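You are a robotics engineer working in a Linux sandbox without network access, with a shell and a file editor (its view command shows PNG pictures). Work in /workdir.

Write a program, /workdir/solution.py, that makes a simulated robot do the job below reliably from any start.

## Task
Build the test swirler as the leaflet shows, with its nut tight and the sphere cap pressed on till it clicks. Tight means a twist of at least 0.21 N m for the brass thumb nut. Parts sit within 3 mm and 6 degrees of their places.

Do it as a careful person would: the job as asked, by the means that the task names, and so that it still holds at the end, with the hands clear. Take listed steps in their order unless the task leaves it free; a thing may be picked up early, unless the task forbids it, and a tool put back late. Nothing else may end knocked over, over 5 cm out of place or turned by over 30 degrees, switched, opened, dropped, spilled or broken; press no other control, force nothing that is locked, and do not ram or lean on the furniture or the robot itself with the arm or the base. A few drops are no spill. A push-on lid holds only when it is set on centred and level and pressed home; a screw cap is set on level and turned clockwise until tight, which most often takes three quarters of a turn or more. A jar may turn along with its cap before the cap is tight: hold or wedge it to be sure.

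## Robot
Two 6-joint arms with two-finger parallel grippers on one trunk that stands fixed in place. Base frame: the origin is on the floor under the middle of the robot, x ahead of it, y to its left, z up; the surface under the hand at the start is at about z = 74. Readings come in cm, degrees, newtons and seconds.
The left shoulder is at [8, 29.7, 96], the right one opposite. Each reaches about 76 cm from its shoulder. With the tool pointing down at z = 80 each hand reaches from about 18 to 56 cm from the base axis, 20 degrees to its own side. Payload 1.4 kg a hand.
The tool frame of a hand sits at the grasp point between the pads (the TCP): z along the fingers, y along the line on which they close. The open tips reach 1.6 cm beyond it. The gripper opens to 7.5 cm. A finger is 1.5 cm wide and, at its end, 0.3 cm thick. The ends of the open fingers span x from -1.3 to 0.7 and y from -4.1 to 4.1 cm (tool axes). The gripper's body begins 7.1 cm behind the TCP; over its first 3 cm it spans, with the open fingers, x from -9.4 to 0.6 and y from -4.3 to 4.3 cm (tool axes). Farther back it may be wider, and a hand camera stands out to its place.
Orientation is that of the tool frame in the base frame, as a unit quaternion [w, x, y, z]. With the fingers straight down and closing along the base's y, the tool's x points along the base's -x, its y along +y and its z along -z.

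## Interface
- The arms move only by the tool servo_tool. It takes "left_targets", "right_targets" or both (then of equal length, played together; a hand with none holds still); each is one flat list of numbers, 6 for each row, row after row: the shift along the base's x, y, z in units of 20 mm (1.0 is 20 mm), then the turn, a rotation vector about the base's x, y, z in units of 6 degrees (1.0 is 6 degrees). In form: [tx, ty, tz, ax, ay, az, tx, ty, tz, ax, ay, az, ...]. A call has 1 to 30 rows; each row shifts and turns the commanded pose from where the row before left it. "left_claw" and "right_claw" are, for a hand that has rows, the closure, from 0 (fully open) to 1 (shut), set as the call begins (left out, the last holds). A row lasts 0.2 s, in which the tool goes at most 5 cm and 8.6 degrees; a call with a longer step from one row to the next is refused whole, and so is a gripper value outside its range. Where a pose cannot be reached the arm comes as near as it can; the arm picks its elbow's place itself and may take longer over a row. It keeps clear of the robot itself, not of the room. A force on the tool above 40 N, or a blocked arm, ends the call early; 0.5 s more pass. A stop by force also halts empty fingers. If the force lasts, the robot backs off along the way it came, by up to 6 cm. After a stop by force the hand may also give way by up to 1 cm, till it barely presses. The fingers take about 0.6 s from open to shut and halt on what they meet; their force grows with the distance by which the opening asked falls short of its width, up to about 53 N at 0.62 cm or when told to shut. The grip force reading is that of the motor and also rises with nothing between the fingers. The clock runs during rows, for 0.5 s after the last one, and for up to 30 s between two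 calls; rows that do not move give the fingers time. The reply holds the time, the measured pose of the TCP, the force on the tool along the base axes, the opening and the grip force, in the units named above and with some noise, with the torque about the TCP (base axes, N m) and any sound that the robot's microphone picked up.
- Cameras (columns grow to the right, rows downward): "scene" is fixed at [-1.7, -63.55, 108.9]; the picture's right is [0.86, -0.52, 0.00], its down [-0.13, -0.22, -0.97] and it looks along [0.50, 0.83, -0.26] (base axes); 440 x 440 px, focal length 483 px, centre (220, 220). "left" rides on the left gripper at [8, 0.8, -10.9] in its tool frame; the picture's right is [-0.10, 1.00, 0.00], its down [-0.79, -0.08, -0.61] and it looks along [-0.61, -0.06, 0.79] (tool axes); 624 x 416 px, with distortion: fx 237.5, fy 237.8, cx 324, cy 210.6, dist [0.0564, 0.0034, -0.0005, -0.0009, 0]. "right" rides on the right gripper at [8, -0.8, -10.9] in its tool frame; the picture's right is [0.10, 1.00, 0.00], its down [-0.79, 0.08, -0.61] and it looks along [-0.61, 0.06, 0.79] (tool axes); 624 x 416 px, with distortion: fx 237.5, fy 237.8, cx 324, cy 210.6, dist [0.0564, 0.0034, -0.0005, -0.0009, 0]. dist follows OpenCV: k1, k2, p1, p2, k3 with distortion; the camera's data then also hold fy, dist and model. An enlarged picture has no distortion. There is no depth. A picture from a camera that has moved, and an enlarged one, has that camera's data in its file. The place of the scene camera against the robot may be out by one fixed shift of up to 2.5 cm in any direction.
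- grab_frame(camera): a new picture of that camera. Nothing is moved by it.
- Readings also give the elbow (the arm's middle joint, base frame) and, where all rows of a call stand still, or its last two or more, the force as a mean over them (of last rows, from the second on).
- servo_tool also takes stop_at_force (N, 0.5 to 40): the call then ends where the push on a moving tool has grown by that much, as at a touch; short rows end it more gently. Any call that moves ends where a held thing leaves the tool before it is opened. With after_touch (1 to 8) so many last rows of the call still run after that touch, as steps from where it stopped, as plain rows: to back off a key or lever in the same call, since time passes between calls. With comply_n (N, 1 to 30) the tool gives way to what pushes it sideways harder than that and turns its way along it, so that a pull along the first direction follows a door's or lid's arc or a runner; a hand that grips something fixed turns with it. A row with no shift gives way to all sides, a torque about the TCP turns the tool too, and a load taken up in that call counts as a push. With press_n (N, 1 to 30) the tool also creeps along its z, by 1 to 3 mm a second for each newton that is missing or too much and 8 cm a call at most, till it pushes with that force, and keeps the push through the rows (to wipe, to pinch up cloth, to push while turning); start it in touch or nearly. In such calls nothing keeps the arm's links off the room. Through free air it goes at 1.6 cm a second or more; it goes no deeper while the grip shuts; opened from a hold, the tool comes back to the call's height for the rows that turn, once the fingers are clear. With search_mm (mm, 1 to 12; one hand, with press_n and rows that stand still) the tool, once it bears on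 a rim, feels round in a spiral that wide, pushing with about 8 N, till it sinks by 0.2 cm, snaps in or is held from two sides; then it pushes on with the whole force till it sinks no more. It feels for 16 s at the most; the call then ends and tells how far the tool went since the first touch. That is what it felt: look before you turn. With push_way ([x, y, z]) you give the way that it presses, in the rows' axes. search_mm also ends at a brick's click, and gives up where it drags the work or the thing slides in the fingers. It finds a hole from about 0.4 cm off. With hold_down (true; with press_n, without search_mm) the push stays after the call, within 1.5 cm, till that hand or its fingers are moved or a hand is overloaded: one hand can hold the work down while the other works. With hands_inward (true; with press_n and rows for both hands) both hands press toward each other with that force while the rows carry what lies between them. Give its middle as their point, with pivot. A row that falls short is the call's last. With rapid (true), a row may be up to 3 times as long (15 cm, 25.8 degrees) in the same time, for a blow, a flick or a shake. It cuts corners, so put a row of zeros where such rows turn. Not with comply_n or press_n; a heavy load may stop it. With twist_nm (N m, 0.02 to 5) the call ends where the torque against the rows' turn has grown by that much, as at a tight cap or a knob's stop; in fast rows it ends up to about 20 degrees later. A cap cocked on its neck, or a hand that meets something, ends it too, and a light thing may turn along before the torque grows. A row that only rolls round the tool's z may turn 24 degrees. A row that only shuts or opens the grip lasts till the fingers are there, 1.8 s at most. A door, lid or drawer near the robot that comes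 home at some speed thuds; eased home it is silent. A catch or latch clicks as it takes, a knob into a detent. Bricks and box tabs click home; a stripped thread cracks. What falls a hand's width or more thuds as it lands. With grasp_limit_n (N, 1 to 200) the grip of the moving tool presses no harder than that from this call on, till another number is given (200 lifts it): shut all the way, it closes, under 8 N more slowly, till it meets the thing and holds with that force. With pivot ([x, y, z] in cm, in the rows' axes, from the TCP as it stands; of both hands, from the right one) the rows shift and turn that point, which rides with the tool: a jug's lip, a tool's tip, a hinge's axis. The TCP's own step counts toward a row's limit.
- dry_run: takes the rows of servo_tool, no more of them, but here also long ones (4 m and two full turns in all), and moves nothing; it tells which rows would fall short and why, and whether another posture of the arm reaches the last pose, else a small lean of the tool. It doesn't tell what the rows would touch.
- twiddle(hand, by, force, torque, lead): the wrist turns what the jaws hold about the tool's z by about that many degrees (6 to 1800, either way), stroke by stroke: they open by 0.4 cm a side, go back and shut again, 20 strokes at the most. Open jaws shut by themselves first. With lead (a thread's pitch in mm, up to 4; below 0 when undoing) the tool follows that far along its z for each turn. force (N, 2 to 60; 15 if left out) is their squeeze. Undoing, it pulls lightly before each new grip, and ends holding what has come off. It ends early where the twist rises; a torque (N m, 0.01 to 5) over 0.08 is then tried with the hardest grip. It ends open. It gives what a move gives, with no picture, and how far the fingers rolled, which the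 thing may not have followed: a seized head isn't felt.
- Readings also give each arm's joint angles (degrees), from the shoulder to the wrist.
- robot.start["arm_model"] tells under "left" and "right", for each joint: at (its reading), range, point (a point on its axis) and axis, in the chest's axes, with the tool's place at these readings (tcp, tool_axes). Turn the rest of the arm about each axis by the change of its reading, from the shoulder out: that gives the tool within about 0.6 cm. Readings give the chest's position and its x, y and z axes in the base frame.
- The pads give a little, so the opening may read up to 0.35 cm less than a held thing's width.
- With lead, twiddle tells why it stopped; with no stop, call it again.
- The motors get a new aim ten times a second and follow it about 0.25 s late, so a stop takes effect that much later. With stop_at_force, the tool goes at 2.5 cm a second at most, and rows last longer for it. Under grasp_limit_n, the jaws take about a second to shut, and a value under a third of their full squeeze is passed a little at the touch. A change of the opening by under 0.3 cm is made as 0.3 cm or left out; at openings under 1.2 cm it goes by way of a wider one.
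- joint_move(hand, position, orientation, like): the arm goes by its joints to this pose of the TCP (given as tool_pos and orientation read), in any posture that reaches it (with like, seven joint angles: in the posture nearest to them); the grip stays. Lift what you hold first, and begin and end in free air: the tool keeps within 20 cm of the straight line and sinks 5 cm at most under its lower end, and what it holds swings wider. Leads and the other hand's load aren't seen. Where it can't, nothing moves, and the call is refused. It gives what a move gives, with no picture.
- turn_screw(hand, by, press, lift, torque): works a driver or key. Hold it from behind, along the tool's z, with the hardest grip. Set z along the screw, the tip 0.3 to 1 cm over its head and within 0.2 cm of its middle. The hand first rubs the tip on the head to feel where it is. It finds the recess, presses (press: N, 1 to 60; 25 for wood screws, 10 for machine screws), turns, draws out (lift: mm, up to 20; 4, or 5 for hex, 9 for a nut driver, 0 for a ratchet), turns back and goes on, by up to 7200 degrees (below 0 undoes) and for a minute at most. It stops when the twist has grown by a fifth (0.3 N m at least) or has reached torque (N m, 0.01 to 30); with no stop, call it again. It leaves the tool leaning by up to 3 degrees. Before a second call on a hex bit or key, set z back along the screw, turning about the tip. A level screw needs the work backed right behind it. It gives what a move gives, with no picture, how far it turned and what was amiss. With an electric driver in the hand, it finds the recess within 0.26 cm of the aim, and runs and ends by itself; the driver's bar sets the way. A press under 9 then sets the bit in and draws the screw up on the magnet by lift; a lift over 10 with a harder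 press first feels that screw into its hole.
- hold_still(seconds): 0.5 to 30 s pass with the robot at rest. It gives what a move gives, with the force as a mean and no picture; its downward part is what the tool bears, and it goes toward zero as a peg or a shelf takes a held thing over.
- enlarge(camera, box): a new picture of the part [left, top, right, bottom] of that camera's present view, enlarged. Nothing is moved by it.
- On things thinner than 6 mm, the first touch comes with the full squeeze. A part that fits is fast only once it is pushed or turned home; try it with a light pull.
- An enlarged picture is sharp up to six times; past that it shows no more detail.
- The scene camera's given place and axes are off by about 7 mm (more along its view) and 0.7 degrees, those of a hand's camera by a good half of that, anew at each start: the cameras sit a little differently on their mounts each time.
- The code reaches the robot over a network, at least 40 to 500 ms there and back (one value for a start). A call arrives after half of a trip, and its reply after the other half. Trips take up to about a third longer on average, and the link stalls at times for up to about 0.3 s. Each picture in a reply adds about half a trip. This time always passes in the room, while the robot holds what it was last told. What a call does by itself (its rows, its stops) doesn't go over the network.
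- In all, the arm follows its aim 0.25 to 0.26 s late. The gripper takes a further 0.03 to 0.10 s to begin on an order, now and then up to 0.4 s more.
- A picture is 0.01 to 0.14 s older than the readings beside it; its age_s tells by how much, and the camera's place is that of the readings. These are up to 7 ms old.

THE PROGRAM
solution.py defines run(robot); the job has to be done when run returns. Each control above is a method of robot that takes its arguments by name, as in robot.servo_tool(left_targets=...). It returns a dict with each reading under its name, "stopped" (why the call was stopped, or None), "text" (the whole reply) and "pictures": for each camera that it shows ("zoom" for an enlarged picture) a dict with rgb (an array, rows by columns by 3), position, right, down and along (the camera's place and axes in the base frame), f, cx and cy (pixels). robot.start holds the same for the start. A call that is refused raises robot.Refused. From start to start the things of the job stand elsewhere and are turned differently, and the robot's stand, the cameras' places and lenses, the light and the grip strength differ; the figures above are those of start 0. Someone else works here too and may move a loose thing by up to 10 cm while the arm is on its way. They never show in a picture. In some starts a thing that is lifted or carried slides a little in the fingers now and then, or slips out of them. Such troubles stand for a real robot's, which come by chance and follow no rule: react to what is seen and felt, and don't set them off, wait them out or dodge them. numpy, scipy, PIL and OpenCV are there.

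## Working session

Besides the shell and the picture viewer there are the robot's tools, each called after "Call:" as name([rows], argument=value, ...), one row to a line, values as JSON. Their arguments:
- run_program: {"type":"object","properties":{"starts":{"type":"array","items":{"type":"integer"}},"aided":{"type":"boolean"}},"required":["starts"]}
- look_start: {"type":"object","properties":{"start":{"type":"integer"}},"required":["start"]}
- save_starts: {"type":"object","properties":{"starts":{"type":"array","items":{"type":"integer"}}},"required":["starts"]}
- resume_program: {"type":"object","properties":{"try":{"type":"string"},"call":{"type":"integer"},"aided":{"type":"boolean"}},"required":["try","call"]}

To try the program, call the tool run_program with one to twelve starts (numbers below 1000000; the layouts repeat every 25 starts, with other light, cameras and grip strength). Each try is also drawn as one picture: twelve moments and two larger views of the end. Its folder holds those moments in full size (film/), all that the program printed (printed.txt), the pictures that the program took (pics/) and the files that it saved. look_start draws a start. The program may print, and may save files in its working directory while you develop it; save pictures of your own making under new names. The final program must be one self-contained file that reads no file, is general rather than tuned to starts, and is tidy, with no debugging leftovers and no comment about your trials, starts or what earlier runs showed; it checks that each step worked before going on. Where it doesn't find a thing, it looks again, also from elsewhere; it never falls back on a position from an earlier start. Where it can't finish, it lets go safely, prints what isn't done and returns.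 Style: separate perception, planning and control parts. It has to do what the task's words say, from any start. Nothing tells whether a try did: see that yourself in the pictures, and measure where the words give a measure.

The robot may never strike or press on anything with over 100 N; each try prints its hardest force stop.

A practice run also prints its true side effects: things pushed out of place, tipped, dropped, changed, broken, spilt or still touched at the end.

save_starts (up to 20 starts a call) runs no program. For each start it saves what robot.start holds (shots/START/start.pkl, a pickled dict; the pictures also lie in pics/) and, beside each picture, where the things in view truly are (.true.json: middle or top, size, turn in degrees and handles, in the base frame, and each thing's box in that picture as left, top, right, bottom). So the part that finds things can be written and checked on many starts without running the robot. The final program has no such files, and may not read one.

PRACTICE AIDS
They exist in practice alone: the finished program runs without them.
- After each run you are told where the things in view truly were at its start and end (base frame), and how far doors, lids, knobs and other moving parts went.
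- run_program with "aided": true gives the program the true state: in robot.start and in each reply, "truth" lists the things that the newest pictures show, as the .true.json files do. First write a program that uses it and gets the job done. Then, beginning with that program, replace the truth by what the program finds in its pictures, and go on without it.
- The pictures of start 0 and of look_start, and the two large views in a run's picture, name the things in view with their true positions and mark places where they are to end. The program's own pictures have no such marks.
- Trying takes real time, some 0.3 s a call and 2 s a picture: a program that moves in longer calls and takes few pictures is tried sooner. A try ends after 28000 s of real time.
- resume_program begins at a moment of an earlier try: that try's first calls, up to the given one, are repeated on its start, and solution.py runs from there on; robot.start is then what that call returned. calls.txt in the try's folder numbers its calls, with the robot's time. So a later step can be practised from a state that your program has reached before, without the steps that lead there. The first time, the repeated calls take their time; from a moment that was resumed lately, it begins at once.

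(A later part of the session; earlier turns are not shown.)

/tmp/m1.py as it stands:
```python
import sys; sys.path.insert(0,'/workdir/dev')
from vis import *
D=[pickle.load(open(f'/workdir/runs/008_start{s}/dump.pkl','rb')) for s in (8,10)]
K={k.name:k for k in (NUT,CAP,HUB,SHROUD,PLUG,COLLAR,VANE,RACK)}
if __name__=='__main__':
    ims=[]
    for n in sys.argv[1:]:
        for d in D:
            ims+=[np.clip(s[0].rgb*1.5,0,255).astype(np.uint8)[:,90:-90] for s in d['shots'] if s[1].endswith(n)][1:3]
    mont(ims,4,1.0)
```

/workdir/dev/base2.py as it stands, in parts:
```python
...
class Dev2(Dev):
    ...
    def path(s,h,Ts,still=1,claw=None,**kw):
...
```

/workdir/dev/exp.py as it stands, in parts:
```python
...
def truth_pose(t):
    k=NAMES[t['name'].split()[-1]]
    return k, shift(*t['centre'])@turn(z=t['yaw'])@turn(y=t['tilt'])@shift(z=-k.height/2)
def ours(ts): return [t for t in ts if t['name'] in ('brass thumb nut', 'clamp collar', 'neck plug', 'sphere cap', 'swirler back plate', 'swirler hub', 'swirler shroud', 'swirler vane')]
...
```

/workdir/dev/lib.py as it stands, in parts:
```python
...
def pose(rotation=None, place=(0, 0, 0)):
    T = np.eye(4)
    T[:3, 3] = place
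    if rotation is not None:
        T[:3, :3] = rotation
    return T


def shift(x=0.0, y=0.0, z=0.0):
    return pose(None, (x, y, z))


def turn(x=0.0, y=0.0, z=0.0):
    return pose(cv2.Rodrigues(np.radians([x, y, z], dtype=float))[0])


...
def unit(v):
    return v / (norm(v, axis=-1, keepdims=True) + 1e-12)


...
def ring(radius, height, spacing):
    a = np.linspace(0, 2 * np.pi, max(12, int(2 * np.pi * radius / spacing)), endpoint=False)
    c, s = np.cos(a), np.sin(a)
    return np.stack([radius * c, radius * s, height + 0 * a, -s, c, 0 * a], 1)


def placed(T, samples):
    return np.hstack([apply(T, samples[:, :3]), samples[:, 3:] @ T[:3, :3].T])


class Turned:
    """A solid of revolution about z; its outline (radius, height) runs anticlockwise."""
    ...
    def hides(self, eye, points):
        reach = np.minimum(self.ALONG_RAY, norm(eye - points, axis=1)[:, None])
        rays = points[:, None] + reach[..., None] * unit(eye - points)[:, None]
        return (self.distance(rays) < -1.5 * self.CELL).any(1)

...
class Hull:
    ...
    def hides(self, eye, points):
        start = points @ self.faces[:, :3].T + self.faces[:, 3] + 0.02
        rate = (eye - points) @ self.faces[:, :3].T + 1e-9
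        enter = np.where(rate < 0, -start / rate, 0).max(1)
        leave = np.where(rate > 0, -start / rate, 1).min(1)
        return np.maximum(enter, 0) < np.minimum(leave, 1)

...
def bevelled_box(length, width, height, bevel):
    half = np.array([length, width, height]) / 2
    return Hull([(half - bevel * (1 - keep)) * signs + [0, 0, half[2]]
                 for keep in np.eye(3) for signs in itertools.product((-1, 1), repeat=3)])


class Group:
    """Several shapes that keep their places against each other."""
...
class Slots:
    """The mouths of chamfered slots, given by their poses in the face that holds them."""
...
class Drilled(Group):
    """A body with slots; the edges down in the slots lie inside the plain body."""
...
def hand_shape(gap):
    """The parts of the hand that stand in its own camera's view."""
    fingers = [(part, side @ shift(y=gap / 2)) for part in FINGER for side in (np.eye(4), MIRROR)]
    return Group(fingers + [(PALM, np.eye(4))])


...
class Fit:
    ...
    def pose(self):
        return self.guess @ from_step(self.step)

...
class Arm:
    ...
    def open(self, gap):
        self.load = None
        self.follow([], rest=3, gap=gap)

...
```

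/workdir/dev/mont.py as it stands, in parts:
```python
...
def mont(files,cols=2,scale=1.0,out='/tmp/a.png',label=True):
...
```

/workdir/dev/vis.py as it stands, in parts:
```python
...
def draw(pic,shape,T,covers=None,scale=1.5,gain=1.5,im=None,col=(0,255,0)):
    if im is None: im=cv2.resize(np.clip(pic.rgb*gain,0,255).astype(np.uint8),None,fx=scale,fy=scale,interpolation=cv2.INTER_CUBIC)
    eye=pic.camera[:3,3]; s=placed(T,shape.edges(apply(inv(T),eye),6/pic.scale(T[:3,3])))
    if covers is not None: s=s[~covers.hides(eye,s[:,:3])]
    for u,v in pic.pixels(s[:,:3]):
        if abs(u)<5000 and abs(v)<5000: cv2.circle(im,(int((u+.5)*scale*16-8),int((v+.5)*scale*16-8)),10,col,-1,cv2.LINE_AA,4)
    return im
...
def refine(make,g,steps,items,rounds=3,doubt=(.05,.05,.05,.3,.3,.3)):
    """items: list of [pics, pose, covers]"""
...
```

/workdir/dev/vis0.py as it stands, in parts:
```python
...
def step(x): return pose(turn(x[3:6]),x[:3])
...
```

View /tmp/a.png

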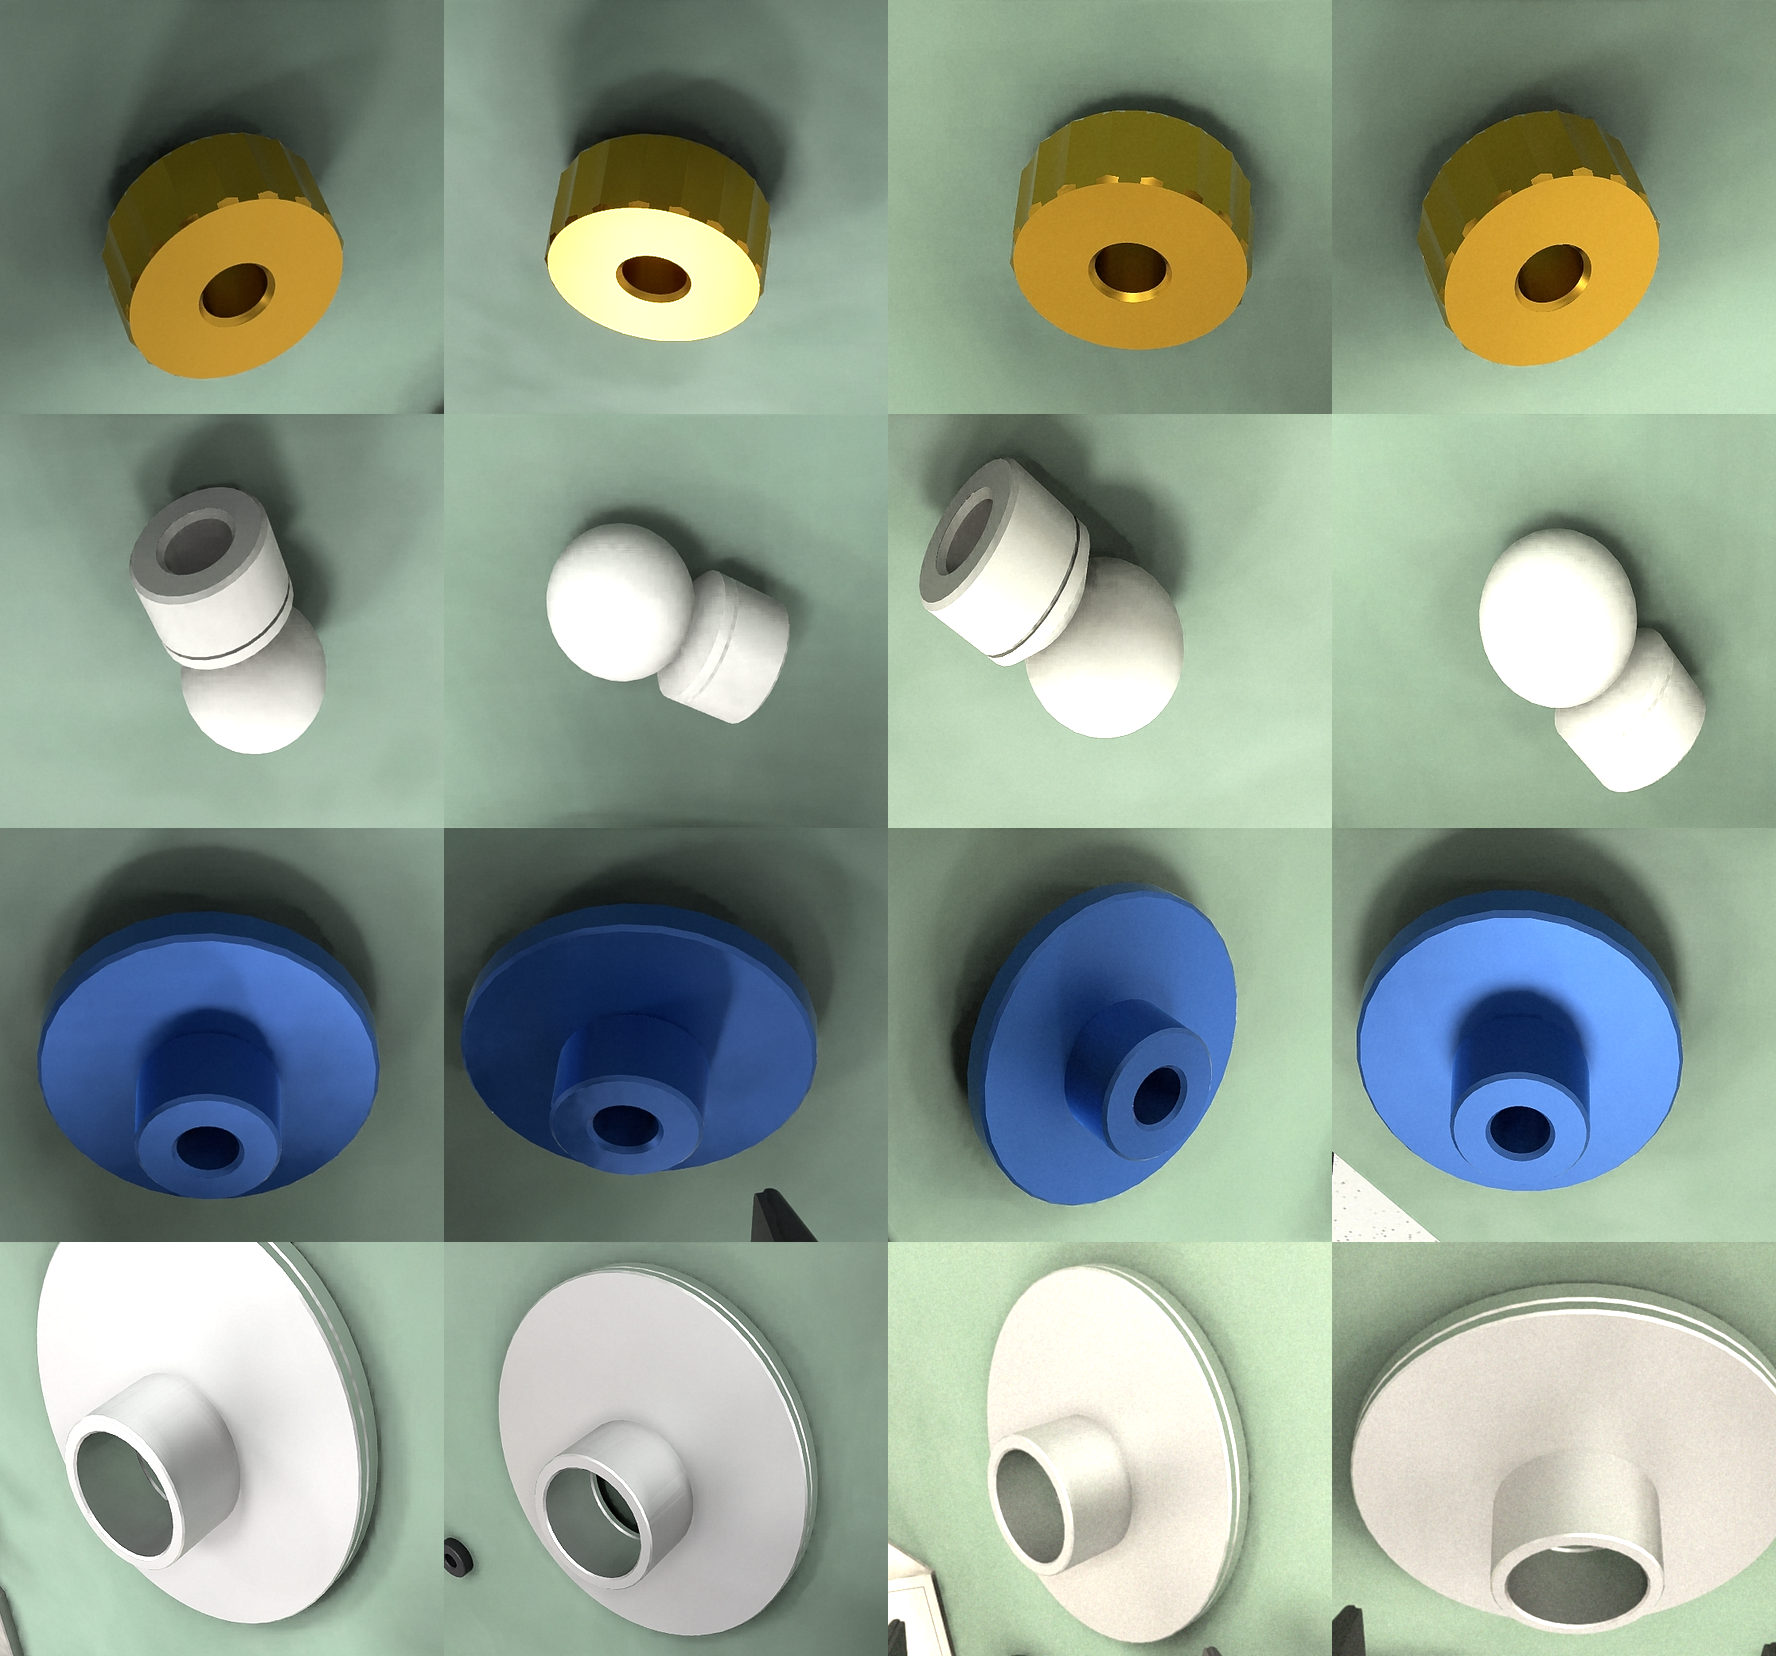

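```bash
cd /workdir; cat > /tmp/m2.py <<'E'
import sys; sys.path.insert(0,'/workdir/dev'); sys.path.insert(0,'/tmp')
from m1 import *
def nut(R=1.4,H=1.5,b=.42,c=.09,c0=0): return Turned([(b+c,0),(R,0),(R,H),(b+c,H),(b,H-c),(b,c)])
def plug(R=2.6,z0=.6,z1=1.1,c1=.08,r=1.05,H=2.3,c2=.06,b=.44,c=.07): return Turned([(b+c,0),(1.9,0),(1.9,z0),(R,z0),(R,z1-c1),(R-c1,z1),(r,z1),(r,H-c2),(r-c2,H),(b+c,H),(b,H-c),(b,c)])
def shroud(R=6.85,z1=.8,c1=.08,z0=.4,r=2.35,H=4.0,c2=.06,b=2.0,c=.06): return Turned([(6.4,0),(R,0),(R,z0),(R,z1-c1),(R-c1,z1),(r,z1),(r,H-c2),(r-c2,H),(b+c,H),(b,H-c),(b,z0),(6.4,z0)])
def hub(R=2.2,z1=.4,c1=.06,r1=1.45,z2=.8,r=1.,H=5.4,c2=.06,b=.44,c=.08): return Turned([(b+c,0),(R,0),(R,z1-c1),(R-c1,z1),(r1,z1),(r1,z2-c1),(r1-c1,z2),(r,z2),(r,H-c2),(r-c2,H),(b+c,H),(b,H-c),(b,c)])
def collar(R=1.1,H=.8,c1=.06,b=.44,c=.08): return Turned([(b+c,0),(R-c1,0),(R,c1),(R,H-c1),(R-c1,H),(b+c,H),(b,H-c),(b,c)])
def cap(R=.9,c1=.07,z1=1.3,zc=2.2,rb=1.,b=.42,c=.1,z0=1.0):
    a0=np.arcsin(np.clip((z1-zc)/rb,-1,1)); ball=[(rb*np.cos(a),zc+rb*np.sin(a)) for a in np.linspace(a0,np.pi/2,17)]
    o=[(b+c,0),(R-c1,0),(R,c1),(R,z0),(R,z1-c1),(R-c1,z1),*ball,(0,1),(b,1),(b,c)]
    t=Turned(o,unmarked=range(6,25)); e0=t.edges
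    def edges(eye,sp):
        cen=np.array([0,0,zc]); v=eye-cen; d=norm(v); z=v/d; x=unit(np.cross(z,[.3,.5,.1])); T=pose(np.stack([x,np.cross(z,x),z],1),cen)
        s=placed(T,ring(rb*np.sqrt(1-(rb/d)**2),rb*rb/d,sp)); return np.vstack([e0(eye,sp),s[~t.hides(eye,s[:,:3])]])
    t.edges=edges; return t
def vane(L=3.6,W=.5,H=4.2,c=.09): return bevelled_box(L,W,H,c)
def rack(a=6.4,b=10.,H=1.4,L=3.9,W=.7,c=.03): return Group([(Drilled(box((-a,a),(-b,b),(0,H)),Slots([S@shift(z=H-1.4) for S in RACK_SLOTS],L,W,c)),np.eye(4))]+[(VANE.shape,S@SUNK) for S in RACK_SLOTS])
import inspect
def go(name,make,fixed):
    g={k:v.default for k,v in inspect.signature(make).parameters.items()}; items=[]
    for d in D:
        for p,n,T,tool in d['shots']:
            if n.endswith(name):
                cov=Group([(hand_shape(7.5),tool)])
                if name=='vane': cov=Group([(hand_shape(7.5),tool),(box((-9,9),(-9,9),(0,1)),T)])
                db=[.12,.5,.5,3,.5,.3] if name=='cap' else [.5,.5,.12,.3,.3,1 if name in('vane','rack') else 0]
                f=Fit([p],make(**g),T,db,cov); items.append([[p],f.pose,cov,np.minimum(db,[.1,.1,.1,1,1,1]),T]); print('%.2f'%f.support,f.step[:3].round(2),end=' ')
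    print()
    g=refine(make,g,{k:(.1 if name=='rack' and k in'ab' else .03 if v>.2 else .015) for k,v in g.items() if k not in fixed},items,rounds=3)
    print(name,'z',np.round([it[1][2,3] for it in items],2))
    return [draw(it[0][0],make(**g),it[1],it[2],scale=1,gain=1.2)[:,90:-90] for it in items[1::4]]
if __name__=='__main__':
    F=dict(nut=(nut,['H','c0']),plug=(plug,['R','H']),shroud=(shroud,['R','H']),hub=(hub,['R','H']),collar=(collar,['R','H']),cap=(cap,['rb']),vane=(vane,['L','H']),rack=(rack,[]))
    ims=[]
    for n in sys.argv[1:]: ims+=go(n,*F[n])
    mont(ims,4,1.0)
E
time python3 /tmp/m2.py nut plug shroud hub collar cap
```

```text
0.63 [ 0.29 -0.06  0.52] 0.68 [ 0.41 -0.18  0.41] 0.65 [ 0.12 -0.32  0.27] 0.65 [0.66 0.25 0.37] 0.68 [0.13 0.05 0.45] 0.66 [-0.11  0.43  0.29] 0.69 [0.05 0.31 0.37] 0.69 [0.4  0.19 0.24] 
{'R': 1.4, 'H': 1.5, 'b': 0.419, 'c': 0.082, 'c0': 0} 0.705
{'R': 1.4, 'H': 1.5, 'b': 0.419, 'c': 0.081, 'c0': 0} 0.733
{'R': 1.401, 'H': 1.5, 'b': 0.419, 'c': 0.081, 'c0': 0} 0.727
nut z [74.48 74.35 74.19 74.34 74.41 74.24 74.31 74.18]
0.52 [ 0.15  0.43 -0.07] 0.48 [0.41 0.54 0.  ] 0.47 [ 0.33  0.55 -0.08] 0.46 [-0.04  0.4  -0.07] 0.61 [-0.25  0.12  0.04] 0.52 [-0.03  0.05  0.09] 0.55 [-0.22  0.11 -0.  ] 0.47 [-0.13  0.11 -0.02] 
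{'R': 2.6, 'z0': 0.614, 'z1': 1.091, 'c1': 0.071, 'r': 1.088, 'H': 2.3, 'c2': 0.072, 'b': 0.446, 'c': 0.084} 0.623
{'R': 2.6, 'z0': 0.638, 'z1': 1.087, 'c1': 0.064, 'r': 1.102, 'H': 2.3, 'c2': 0.069, 'b': 0.455, 'c': 0.088} 0.767
{'R': 2.6, 'z0': 0.639, 'z1': 1.087, 'c1': 0.062, 'r': 1.101, 'H': 2.3, 'c2': 0.064, 'b': 0.454, 'c': 0.089} 0.82
plug z [73.83 73.87 73.81 73.86 73.94 73.98 73.91 73.9 ]
0.59 [-0.14 -0.3   0.18] 0.54 [-0.37 -0.21  0.22] 0.60 [-0.15 -0.37  0.36] 0.54 [-0.3  -0.05  0.24] 0.44 [-0.39  0.11 -0.07] 0.48 [-0.42  0.24  0.23] 0.44 [-0.51  0.05 -0.04] 0.44 [-0.3   0.17  0.15] 
{'R': 6.85, 'z1': 0.806, 'c1': 0.071, 'z0': 0.49, 'r': 2.341, 'H': 4.0, 'c2': 0.061, 'b': 2.017, 'c': 0.105} 0.568
{'R': 6.85, 'z1': 0.807, 'c1': 0.064, 'z0': 0.484, 'r': 2.341, 'H': 4.0, 'c2': 0.061, 'b': 2.038, 'c': 0.113} 0.596
{'R': 6.85, 'z1': 0.807, 'c1': 0.061, 'z0': 0.482, 'r': 2.343, 'H': 4.0, 'c2': 0.06, 'b': 2.052, 'c': 0.112} 0.601
shroud z [74.1  74.18 74.32 74.18 73.87 74.2  73.93 74.1 ]
0.68 [-0.2   0.36 -0.07] 0.56 [ 0.01  0.67 -0.14] 0.55 [ 0.23  0.44 -0.15] 0.50 [-0.25  0.22 -0.18] 0.68 [-0.15  0.1   0.04] 0.59 [-0.47  0.12 -0.08] 0.56 [-0.08  0.17 -0.11] 0.51 [-0.08  0.07 -0.02] 
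{'R': 2.2, 'z1': 0.414, 'c1': 0.061, 'r1': 1.479, 'z2': 0.89, 'r': 0.997, 'H': 5.4, 'c2': 0.062, 'b': 0.435, 'c': 0.08} 0.655
{'R': 2.2, 'z1': 0.423, 'c1': 0.061, 'r1': 1.483, 'z2': 0.98, 'r': 0.995, 'H': 5.4, 'c2': 0.062, 'b': 0.432, 'c': 0.081} 0.684
{'R': 2.2, 'z1': 0.426, 'c1': 0.061, 'r1': 1.484, 'z2': 1.028, 'r': 0.994, 'H': 5.4, 'c2': 0.062, 'b': 0.429, 'c': 0.083} 0.729
hub z [73.94 73.87 73.85 73.79 74.05 73.92 73.9  73.96]
0.81 [-0.11 -0.07 -0.34] 0.76 [-0.05 -0.21 -0.22] 0.78 [-0.08 -0.11 -0.16] 0.77 [-0.09 -0.21 -0.15] 0.69 [0.11 0.28 0.13] 0.68 [0.08 0.38 0.01] 0.70 [0.21 0.39 0.07] 0.65 [0.25 0.26 0.02] 
{'R': 1.1, 'H': 0.8, 'c1': 0.061, 'b': 0.437, 'c': 0.086} 0.738
{'R': 1.1, 'H': 0.8, 'c1': 0.061, 'b': 0.434, 'c': 0.089} 0.73
{'R': 1.1, 'H': 0.8, 'c1': 0.061, 'b': 0.432, 'c': 0.091} 0.726
collar z [73.63 73.75 73.82 73.83 74.11 73.98 74.06 74.  ]
0.25 [0.01 0.14 0.81] 0.32 [0.09 0.23 0.83] 0.27 [ 0.04  0.01 -0.12] 0.32 [0.06 0.14 0.63] 0.24 [ 0.03 -0.01  1.06] 0.26 [0.11 0.26 1.09] 0.26 [0.06 0.28 0.3 ] 0.24 [ 0.09  0.08 -1.05] 
{'R': 0.901, 'c1': 0.071, 'z1': 1.3, 'zc': 2.2, 'rb': 1.0, 'b': 0.478, 'c': 0.104, 'z0': 1.001} 0.284
{'R': 0.902, 'c1': 0.071, 'z1': 1.3, 'zc': 2.199, 'rb': 1.0, 'b': 0.482, 'c': 0.112, 'z0': 1.001} 0.288
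{'R': 0.903, 'c1': 0.071, 'z1': 1.3, 'zc': 2.198, 'rb': 1.0, 'b': 0.483, 'c': 0.111, 'z0': 1.001} 0.288
cap z [74.92 74.85 74.96 74.86 74.92 74.83 74.85 74.76]
real	1m54.818s
user	1m53.865s
sys	0m0.544s
```

View /tmp/a.png

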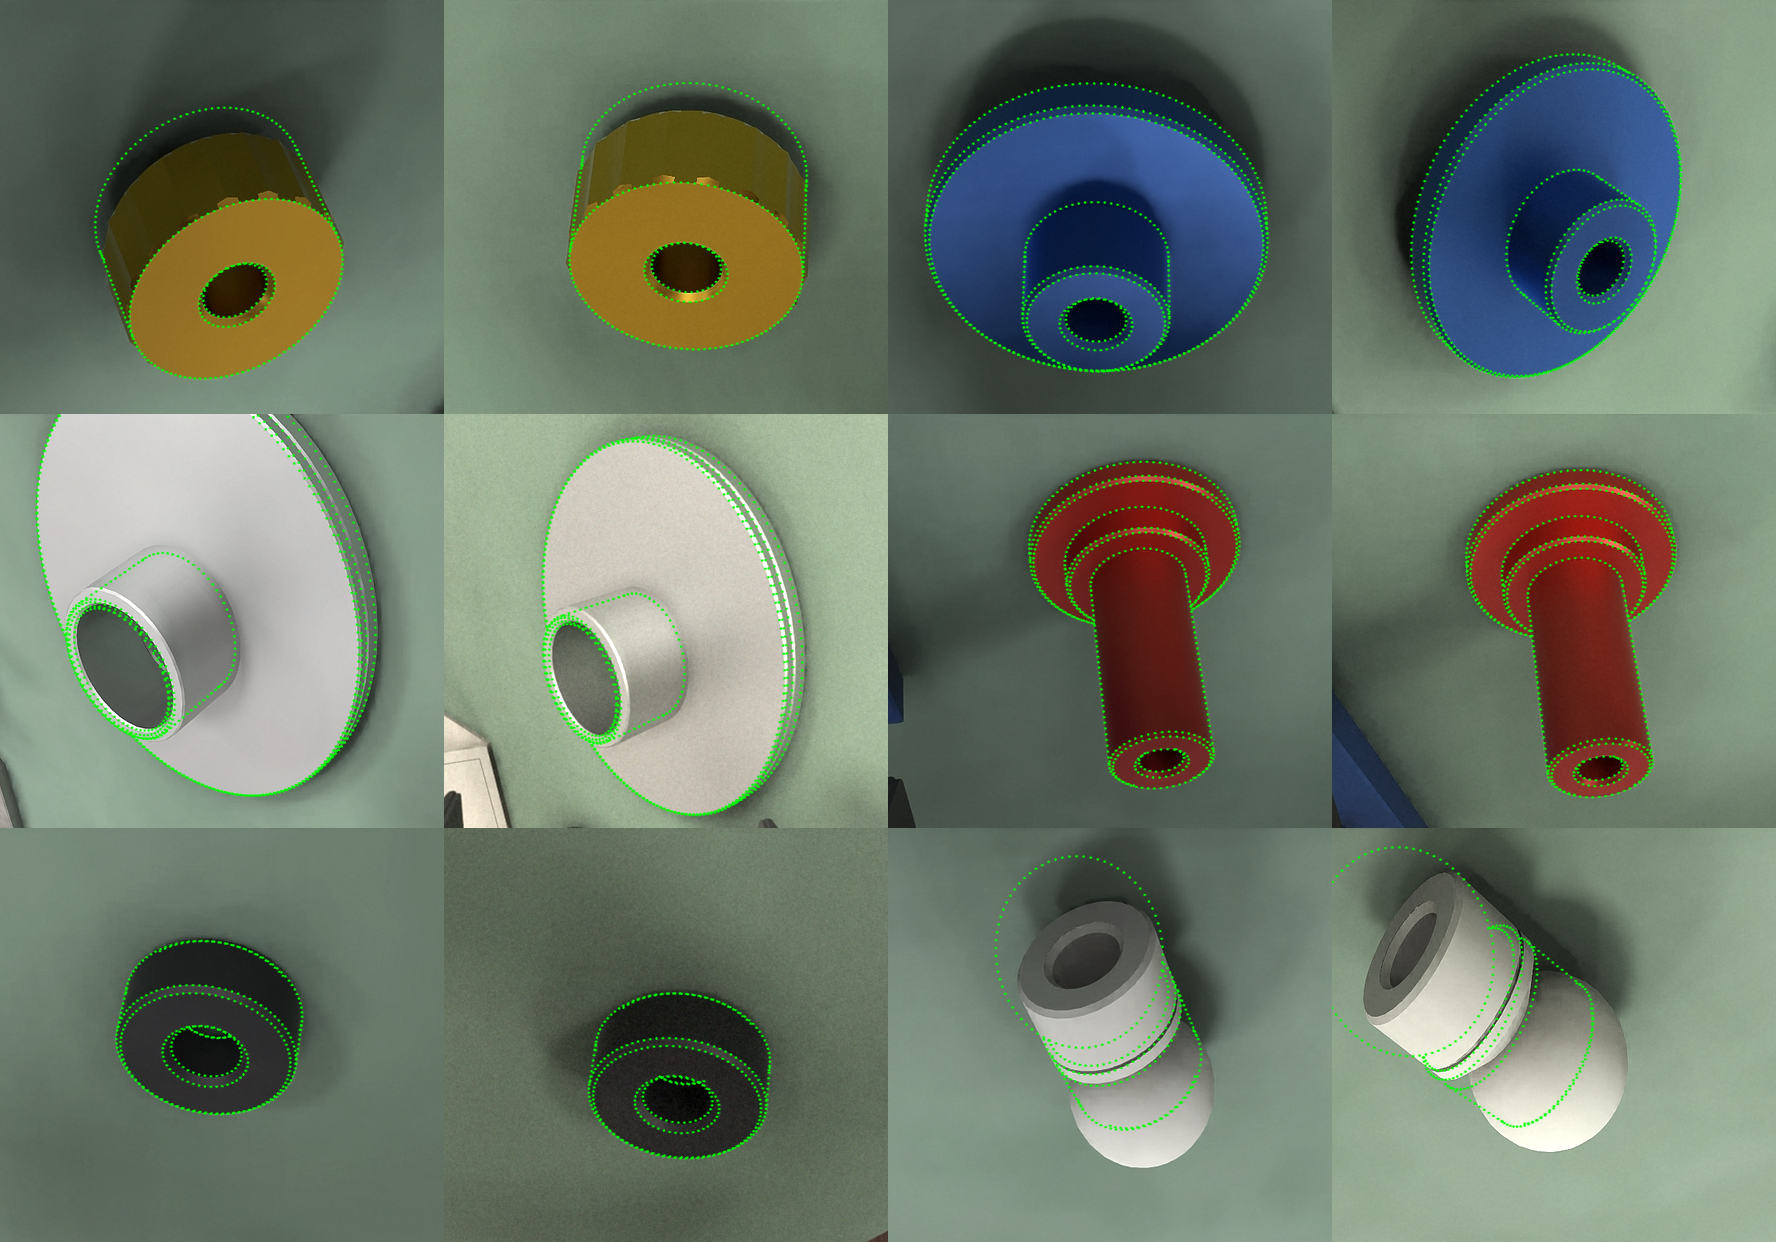

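```bash
cd /workdir; sed -i "s/turn(y=t\['tilt'\])/turn(y=-t['tilt'])/" dev/exp.py; python3 - <<'E'
s=open('/tmp/m2.py').read()
s=s.replace("def nut(R=1.4,H=1.5,b=.42,c=.09,c0=0): return Turned([(b+c,0),(R,0),(R,H)","def nut(R=1.43,H=1.5,b=.428,c=.083,z0=.3,R1=1.43): return Turned([(b+c,0),(.8,0),(.8,z0),(R1,z0),(R,H)")
s=s.replace("nut=(nut,['H','c0'])","nut=(nut,['H'])").replace("z1=.8,c1=.08,z0=.4,r=2.35,H=4.0,c2=.06,b=2.0,c=.06","z1=.6,c1=.06,z0=.3,r=2.4,H=4.0,c2=.06,b=2.0,c=.09")
s=s.replace("            if n.endswith(name):\n","            if n.endswith(name):\n                if name=='cap': T=T@shift(z=1.6)@turn(y=-174)@shift(z=-1.6)\n")
s=s.replace("z1=1.1,c1=.08,r=1.05","z1=1.1,c1=.06,r=1.1").replace("r1=1.45,z2=.8","r1=1.5,z2=1.0")
open('/tmp/m2.py','w').write(s)
E
time python3 /tmp/m2.py nut shroud cap vane rack hub | grep -v '^0\.'
```

```text
{'R': 1.43, 'H': 1.5, 'b': 0.427, 'c': 0.083, 'z0': 0.39, 'R1': 1.431} 0.818
{'R': 1.43, 'H': 1.5, 'b': 0.426, 'c': 0.084, 'z0': 0.39, 'R1': 1.432} 0.816
{'R': 1.43, 'H': 1.5, 'b': 0.425, 'c': 0.085, 'z0': 0.39, 'R1': 1.433} 0.809
nut z [74.15 74.1  73.99 74.14 74.09 74.01 74.08 74.  ]
{'R': 6.85, 'z1': 0.603, 'c1': 0.056, 'z0': 0.279, 'r': 2.49, 'H': 4.0, 'c2': 0.105, 'b': 1.945, 'c': 0.091} 0.587
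{'R': 6.85, 'z1': 0.603, 'c1': 0.055, 'z0': 0.277, 'r': 2.58, 'H': 4.0, 'c2': 0.15, 'b': 1.944, 'c': 0.106} 0.614
{'R': 6.85, 'z1': 0.603, 'c1': 0.055, 'z0': 0.275, 'r': 2.58, 'H': 4.0, 'c2': 0.195, 'b': 1.955, 'c': 0.104} 0.617
shroud z [74.26 74.37 74.48 74.37 74.05 74.39 74.11 74.3 ]
{'R': 0.901, 'c1': 0.066, 'z1': 1.21, 'zc': 2.201, 'rb': 1.0, 'b': 0.418, 'c': 0.088, 'z0': 0.926} 0.692
{'R': 0.9, 'c1': 0.064, 'z1': 1.176, 'zc': 2.201, 'rb': 1.0, 'b': 0.421, 'c': 0.086, 'z0': 0.898} 0.773
{'R': 0.901, 'c1': 0.065, 'z1': 1.177, 'zc': 2.202, 'rb': 1.0, 'b': 0.42, 'c': 0.086, 'z0': 0.899} 0.788
cap z [74.99 74.96 74.94 74.89 74.89 74.84 74.82 74.79]
{'L': 3.6, 'W': 0.505, 'H': 4.2, 'c': 0.088} 0.602
{'L': 3.6, 'W': 0.508, 'H': 4.2, 'c': 0.087} 0.615
{'L': 3.6, 'W': 0.511, 'H': 4.2, 'c': 0.086} 0.618
vane z [74.24 74.23 74.15 74.21 74.57 74.56 74.5  74.56]
{'a': 6.7, 'b': 9.901, 'H': 1.398, 'L': 3.922, 'W': 0.689, 'c': 0.032} 0.576
{'a': 6.71, 'b': 9.601, 'H': 1.398, 'L': 3.914, 'W': 0.697, 'c': 0.03} 0.623
{'a': 6.718, 'b': 9.42, 'H': 1.405, 'L': 3.916, 'W': 0.728, 'c': 0.028} 0.661
rack z [74.17 73.95 73.81 74.1  74.25 73.91 73.98]
{'R': 2.2, 'z1': 0.4, 'c1': 0.06, 'r1': 1.497, 'z2': 1.01, 'r': 0.998, 'H': 5.4, 'c2': 0.063, 'b': 0.436, 'c': 0.08} 0.716
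{'R': 2.2, 'z1': 0.403, 'c1': 0.061, 'r1': 1.496, 'z2': 1.014, 'r': 0.996, 'H': 5.4, 'c2': 0.063, 'b': 0.432, 'c': 0.082} 0.721
{'R': 2.2, 'z1': 0.408, 'c1': 0.062, 'r1': 1.495, 'z2': 1.02, 'r': 0.995, 'H': 5.4, 'c2': 0.063, 'b': 0.429, 'c': 0.083} 0.725
hub z [73.94 73.85 73.84 73.77 74.06 73.92 73.89 73.98]
real	2m12.368s
user	2m13.065s
sys	0m0.902s
```

View /tmp/a.png

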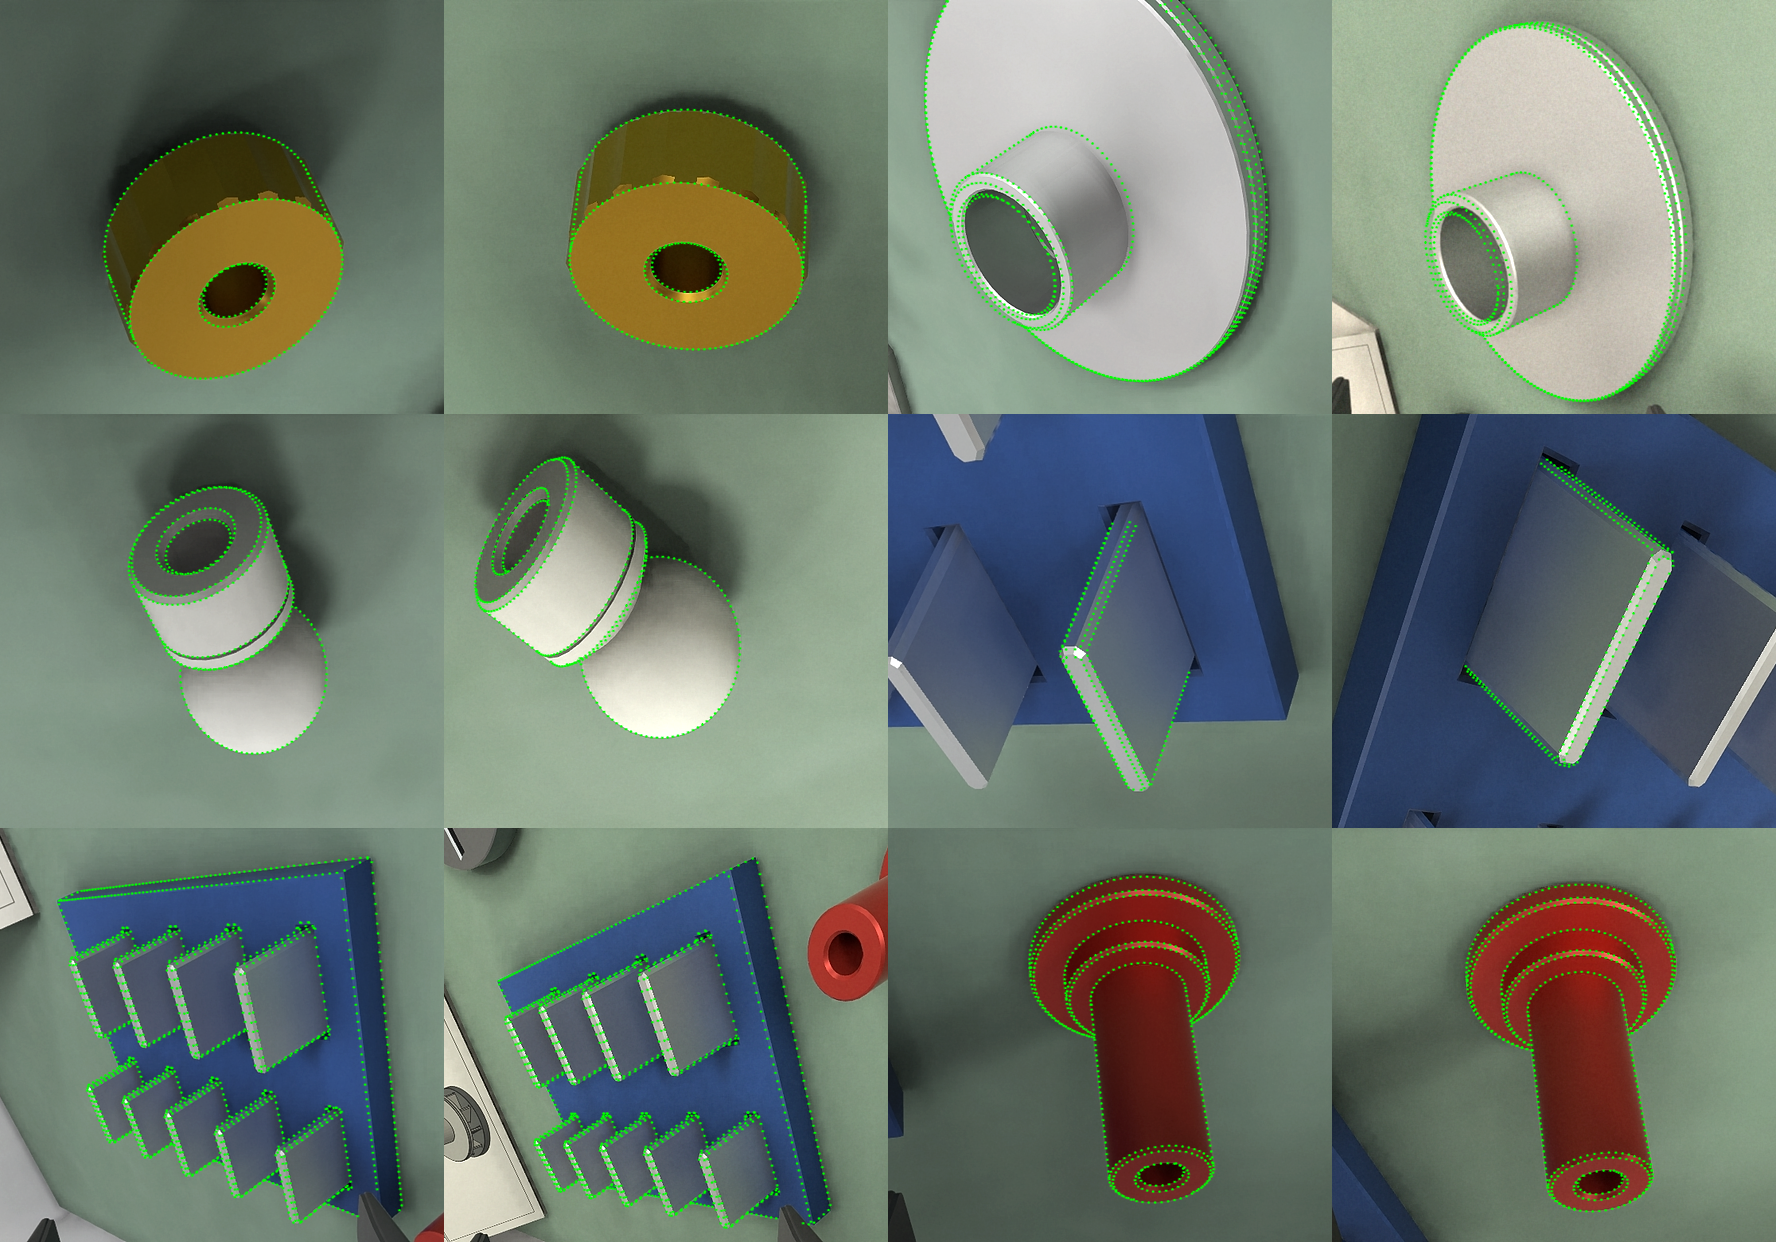

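```bash
cd /workdir; cat > /tmp/m3.py <<'E'
import sys; sys.path.insert(0,'/workdir/dev'); sys.path.insert(0,'/tmp')
import m2
from m2 import *
best=[]
for z1 in (.9,1.0,1.1,1.2):
  for r,b in ((2.4,2.0),(2.45,2.05),(2.5,2.1)):
    sh=shroud(z1=z1,z0=z1-.4,r=r,b=b); su=[];zs=[]
    for d in D:
        for p,n,T,tool in d['shots']:
            if n=='shroud': f=Fit([p],sh,T,[.5,.5,.2,.3,.3,0],Group([(hand_shape(7.5),tool)])); su.append(f.support); zs.append(f.step[2])
    print(z1,r,b,np.mean(su).round(3),np.mean(zs).round(2)); best.append((np.mean(su),z1,r,b))
_,z1,r,b=max(best)
def sh2(R=6.85,z1=z1,c1=.06,z0=z1-.4,r=r,H=4.0,c2=.06,b=b,c=.09): return shroud(R,z1,c1,z0,r,H,c2,b,c)
ims=go('shroud',sh2,['R','H'])
def rk(a=6.72,b=9.35,H=1.4,L=3.9,W=.78,c=.03): return rack(a,b,H,L,W,c)
ims+=go('rack',rk,['c'])
mont(ims,4,1.)
E
python3 /tmp/m3.py | grep -v '\['
```

```text
0.9 2.4 2.0 0.555 0.05
0.9 2.45 2.05 0.561 0.05
0.9 2.5 2.1 0.587 0.01
1.0 2.4 2.0 0.525 -0.09
1.0 2.45 2.05 0.564 -0.07
1.0 2.5 2.1 0.591 -0.06
1.1 2.4 2.0 0.568 -0.17
1.1 2.45 2.05 0.559 -0.18
1.1 2.5 2.1 0.553 -0.17
1.2 2.4 2.0 0.529 -0.27
1.2 2.45 2.05 0.524 -0.24
1.2 2.5 2.1 0.536 -0.27
{'R': 6.85, 'z1': 0.982, 'c1': 0.052, 'z0': 0.642, 'r': 2.59, 'H': 4.0, 'c2': 0.065, 'b': 2.083, 'c': 0.088} 0.787
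{'R': 6.85, 'z1': 0.98, 'c1': 0.053, 'z0': 0.644, 'r': 2.594, 'H': 4.0, 'c2': 0.066, 'b': 2.083, 'c': 0.085} 0.802
{'R': 6.85, 'z1': 0.98, 'c1': 0.054, 'z0': 0.644, 'r': 2.595, 'H': 4.0, 'c2': 0.067, 'b': 2.083, 'c': 0.085} 0.803
{'a': 6.726, 'b': 9.425, 'H': 1.408, 'L': 3.929, 'W': 0.777, 'c': 0.03} 0.665
{'a': 6.731, 'b': 9.429, 'H': 1.411, 'L': 3.927, 'W': 0.787, 'c': 0.03} 0.689
{'a': 6.735, 'b': 9.432, 'H': 1.412, 'L': 3.926, 'W': 0.789, 'c': 0.03} 0.691
```

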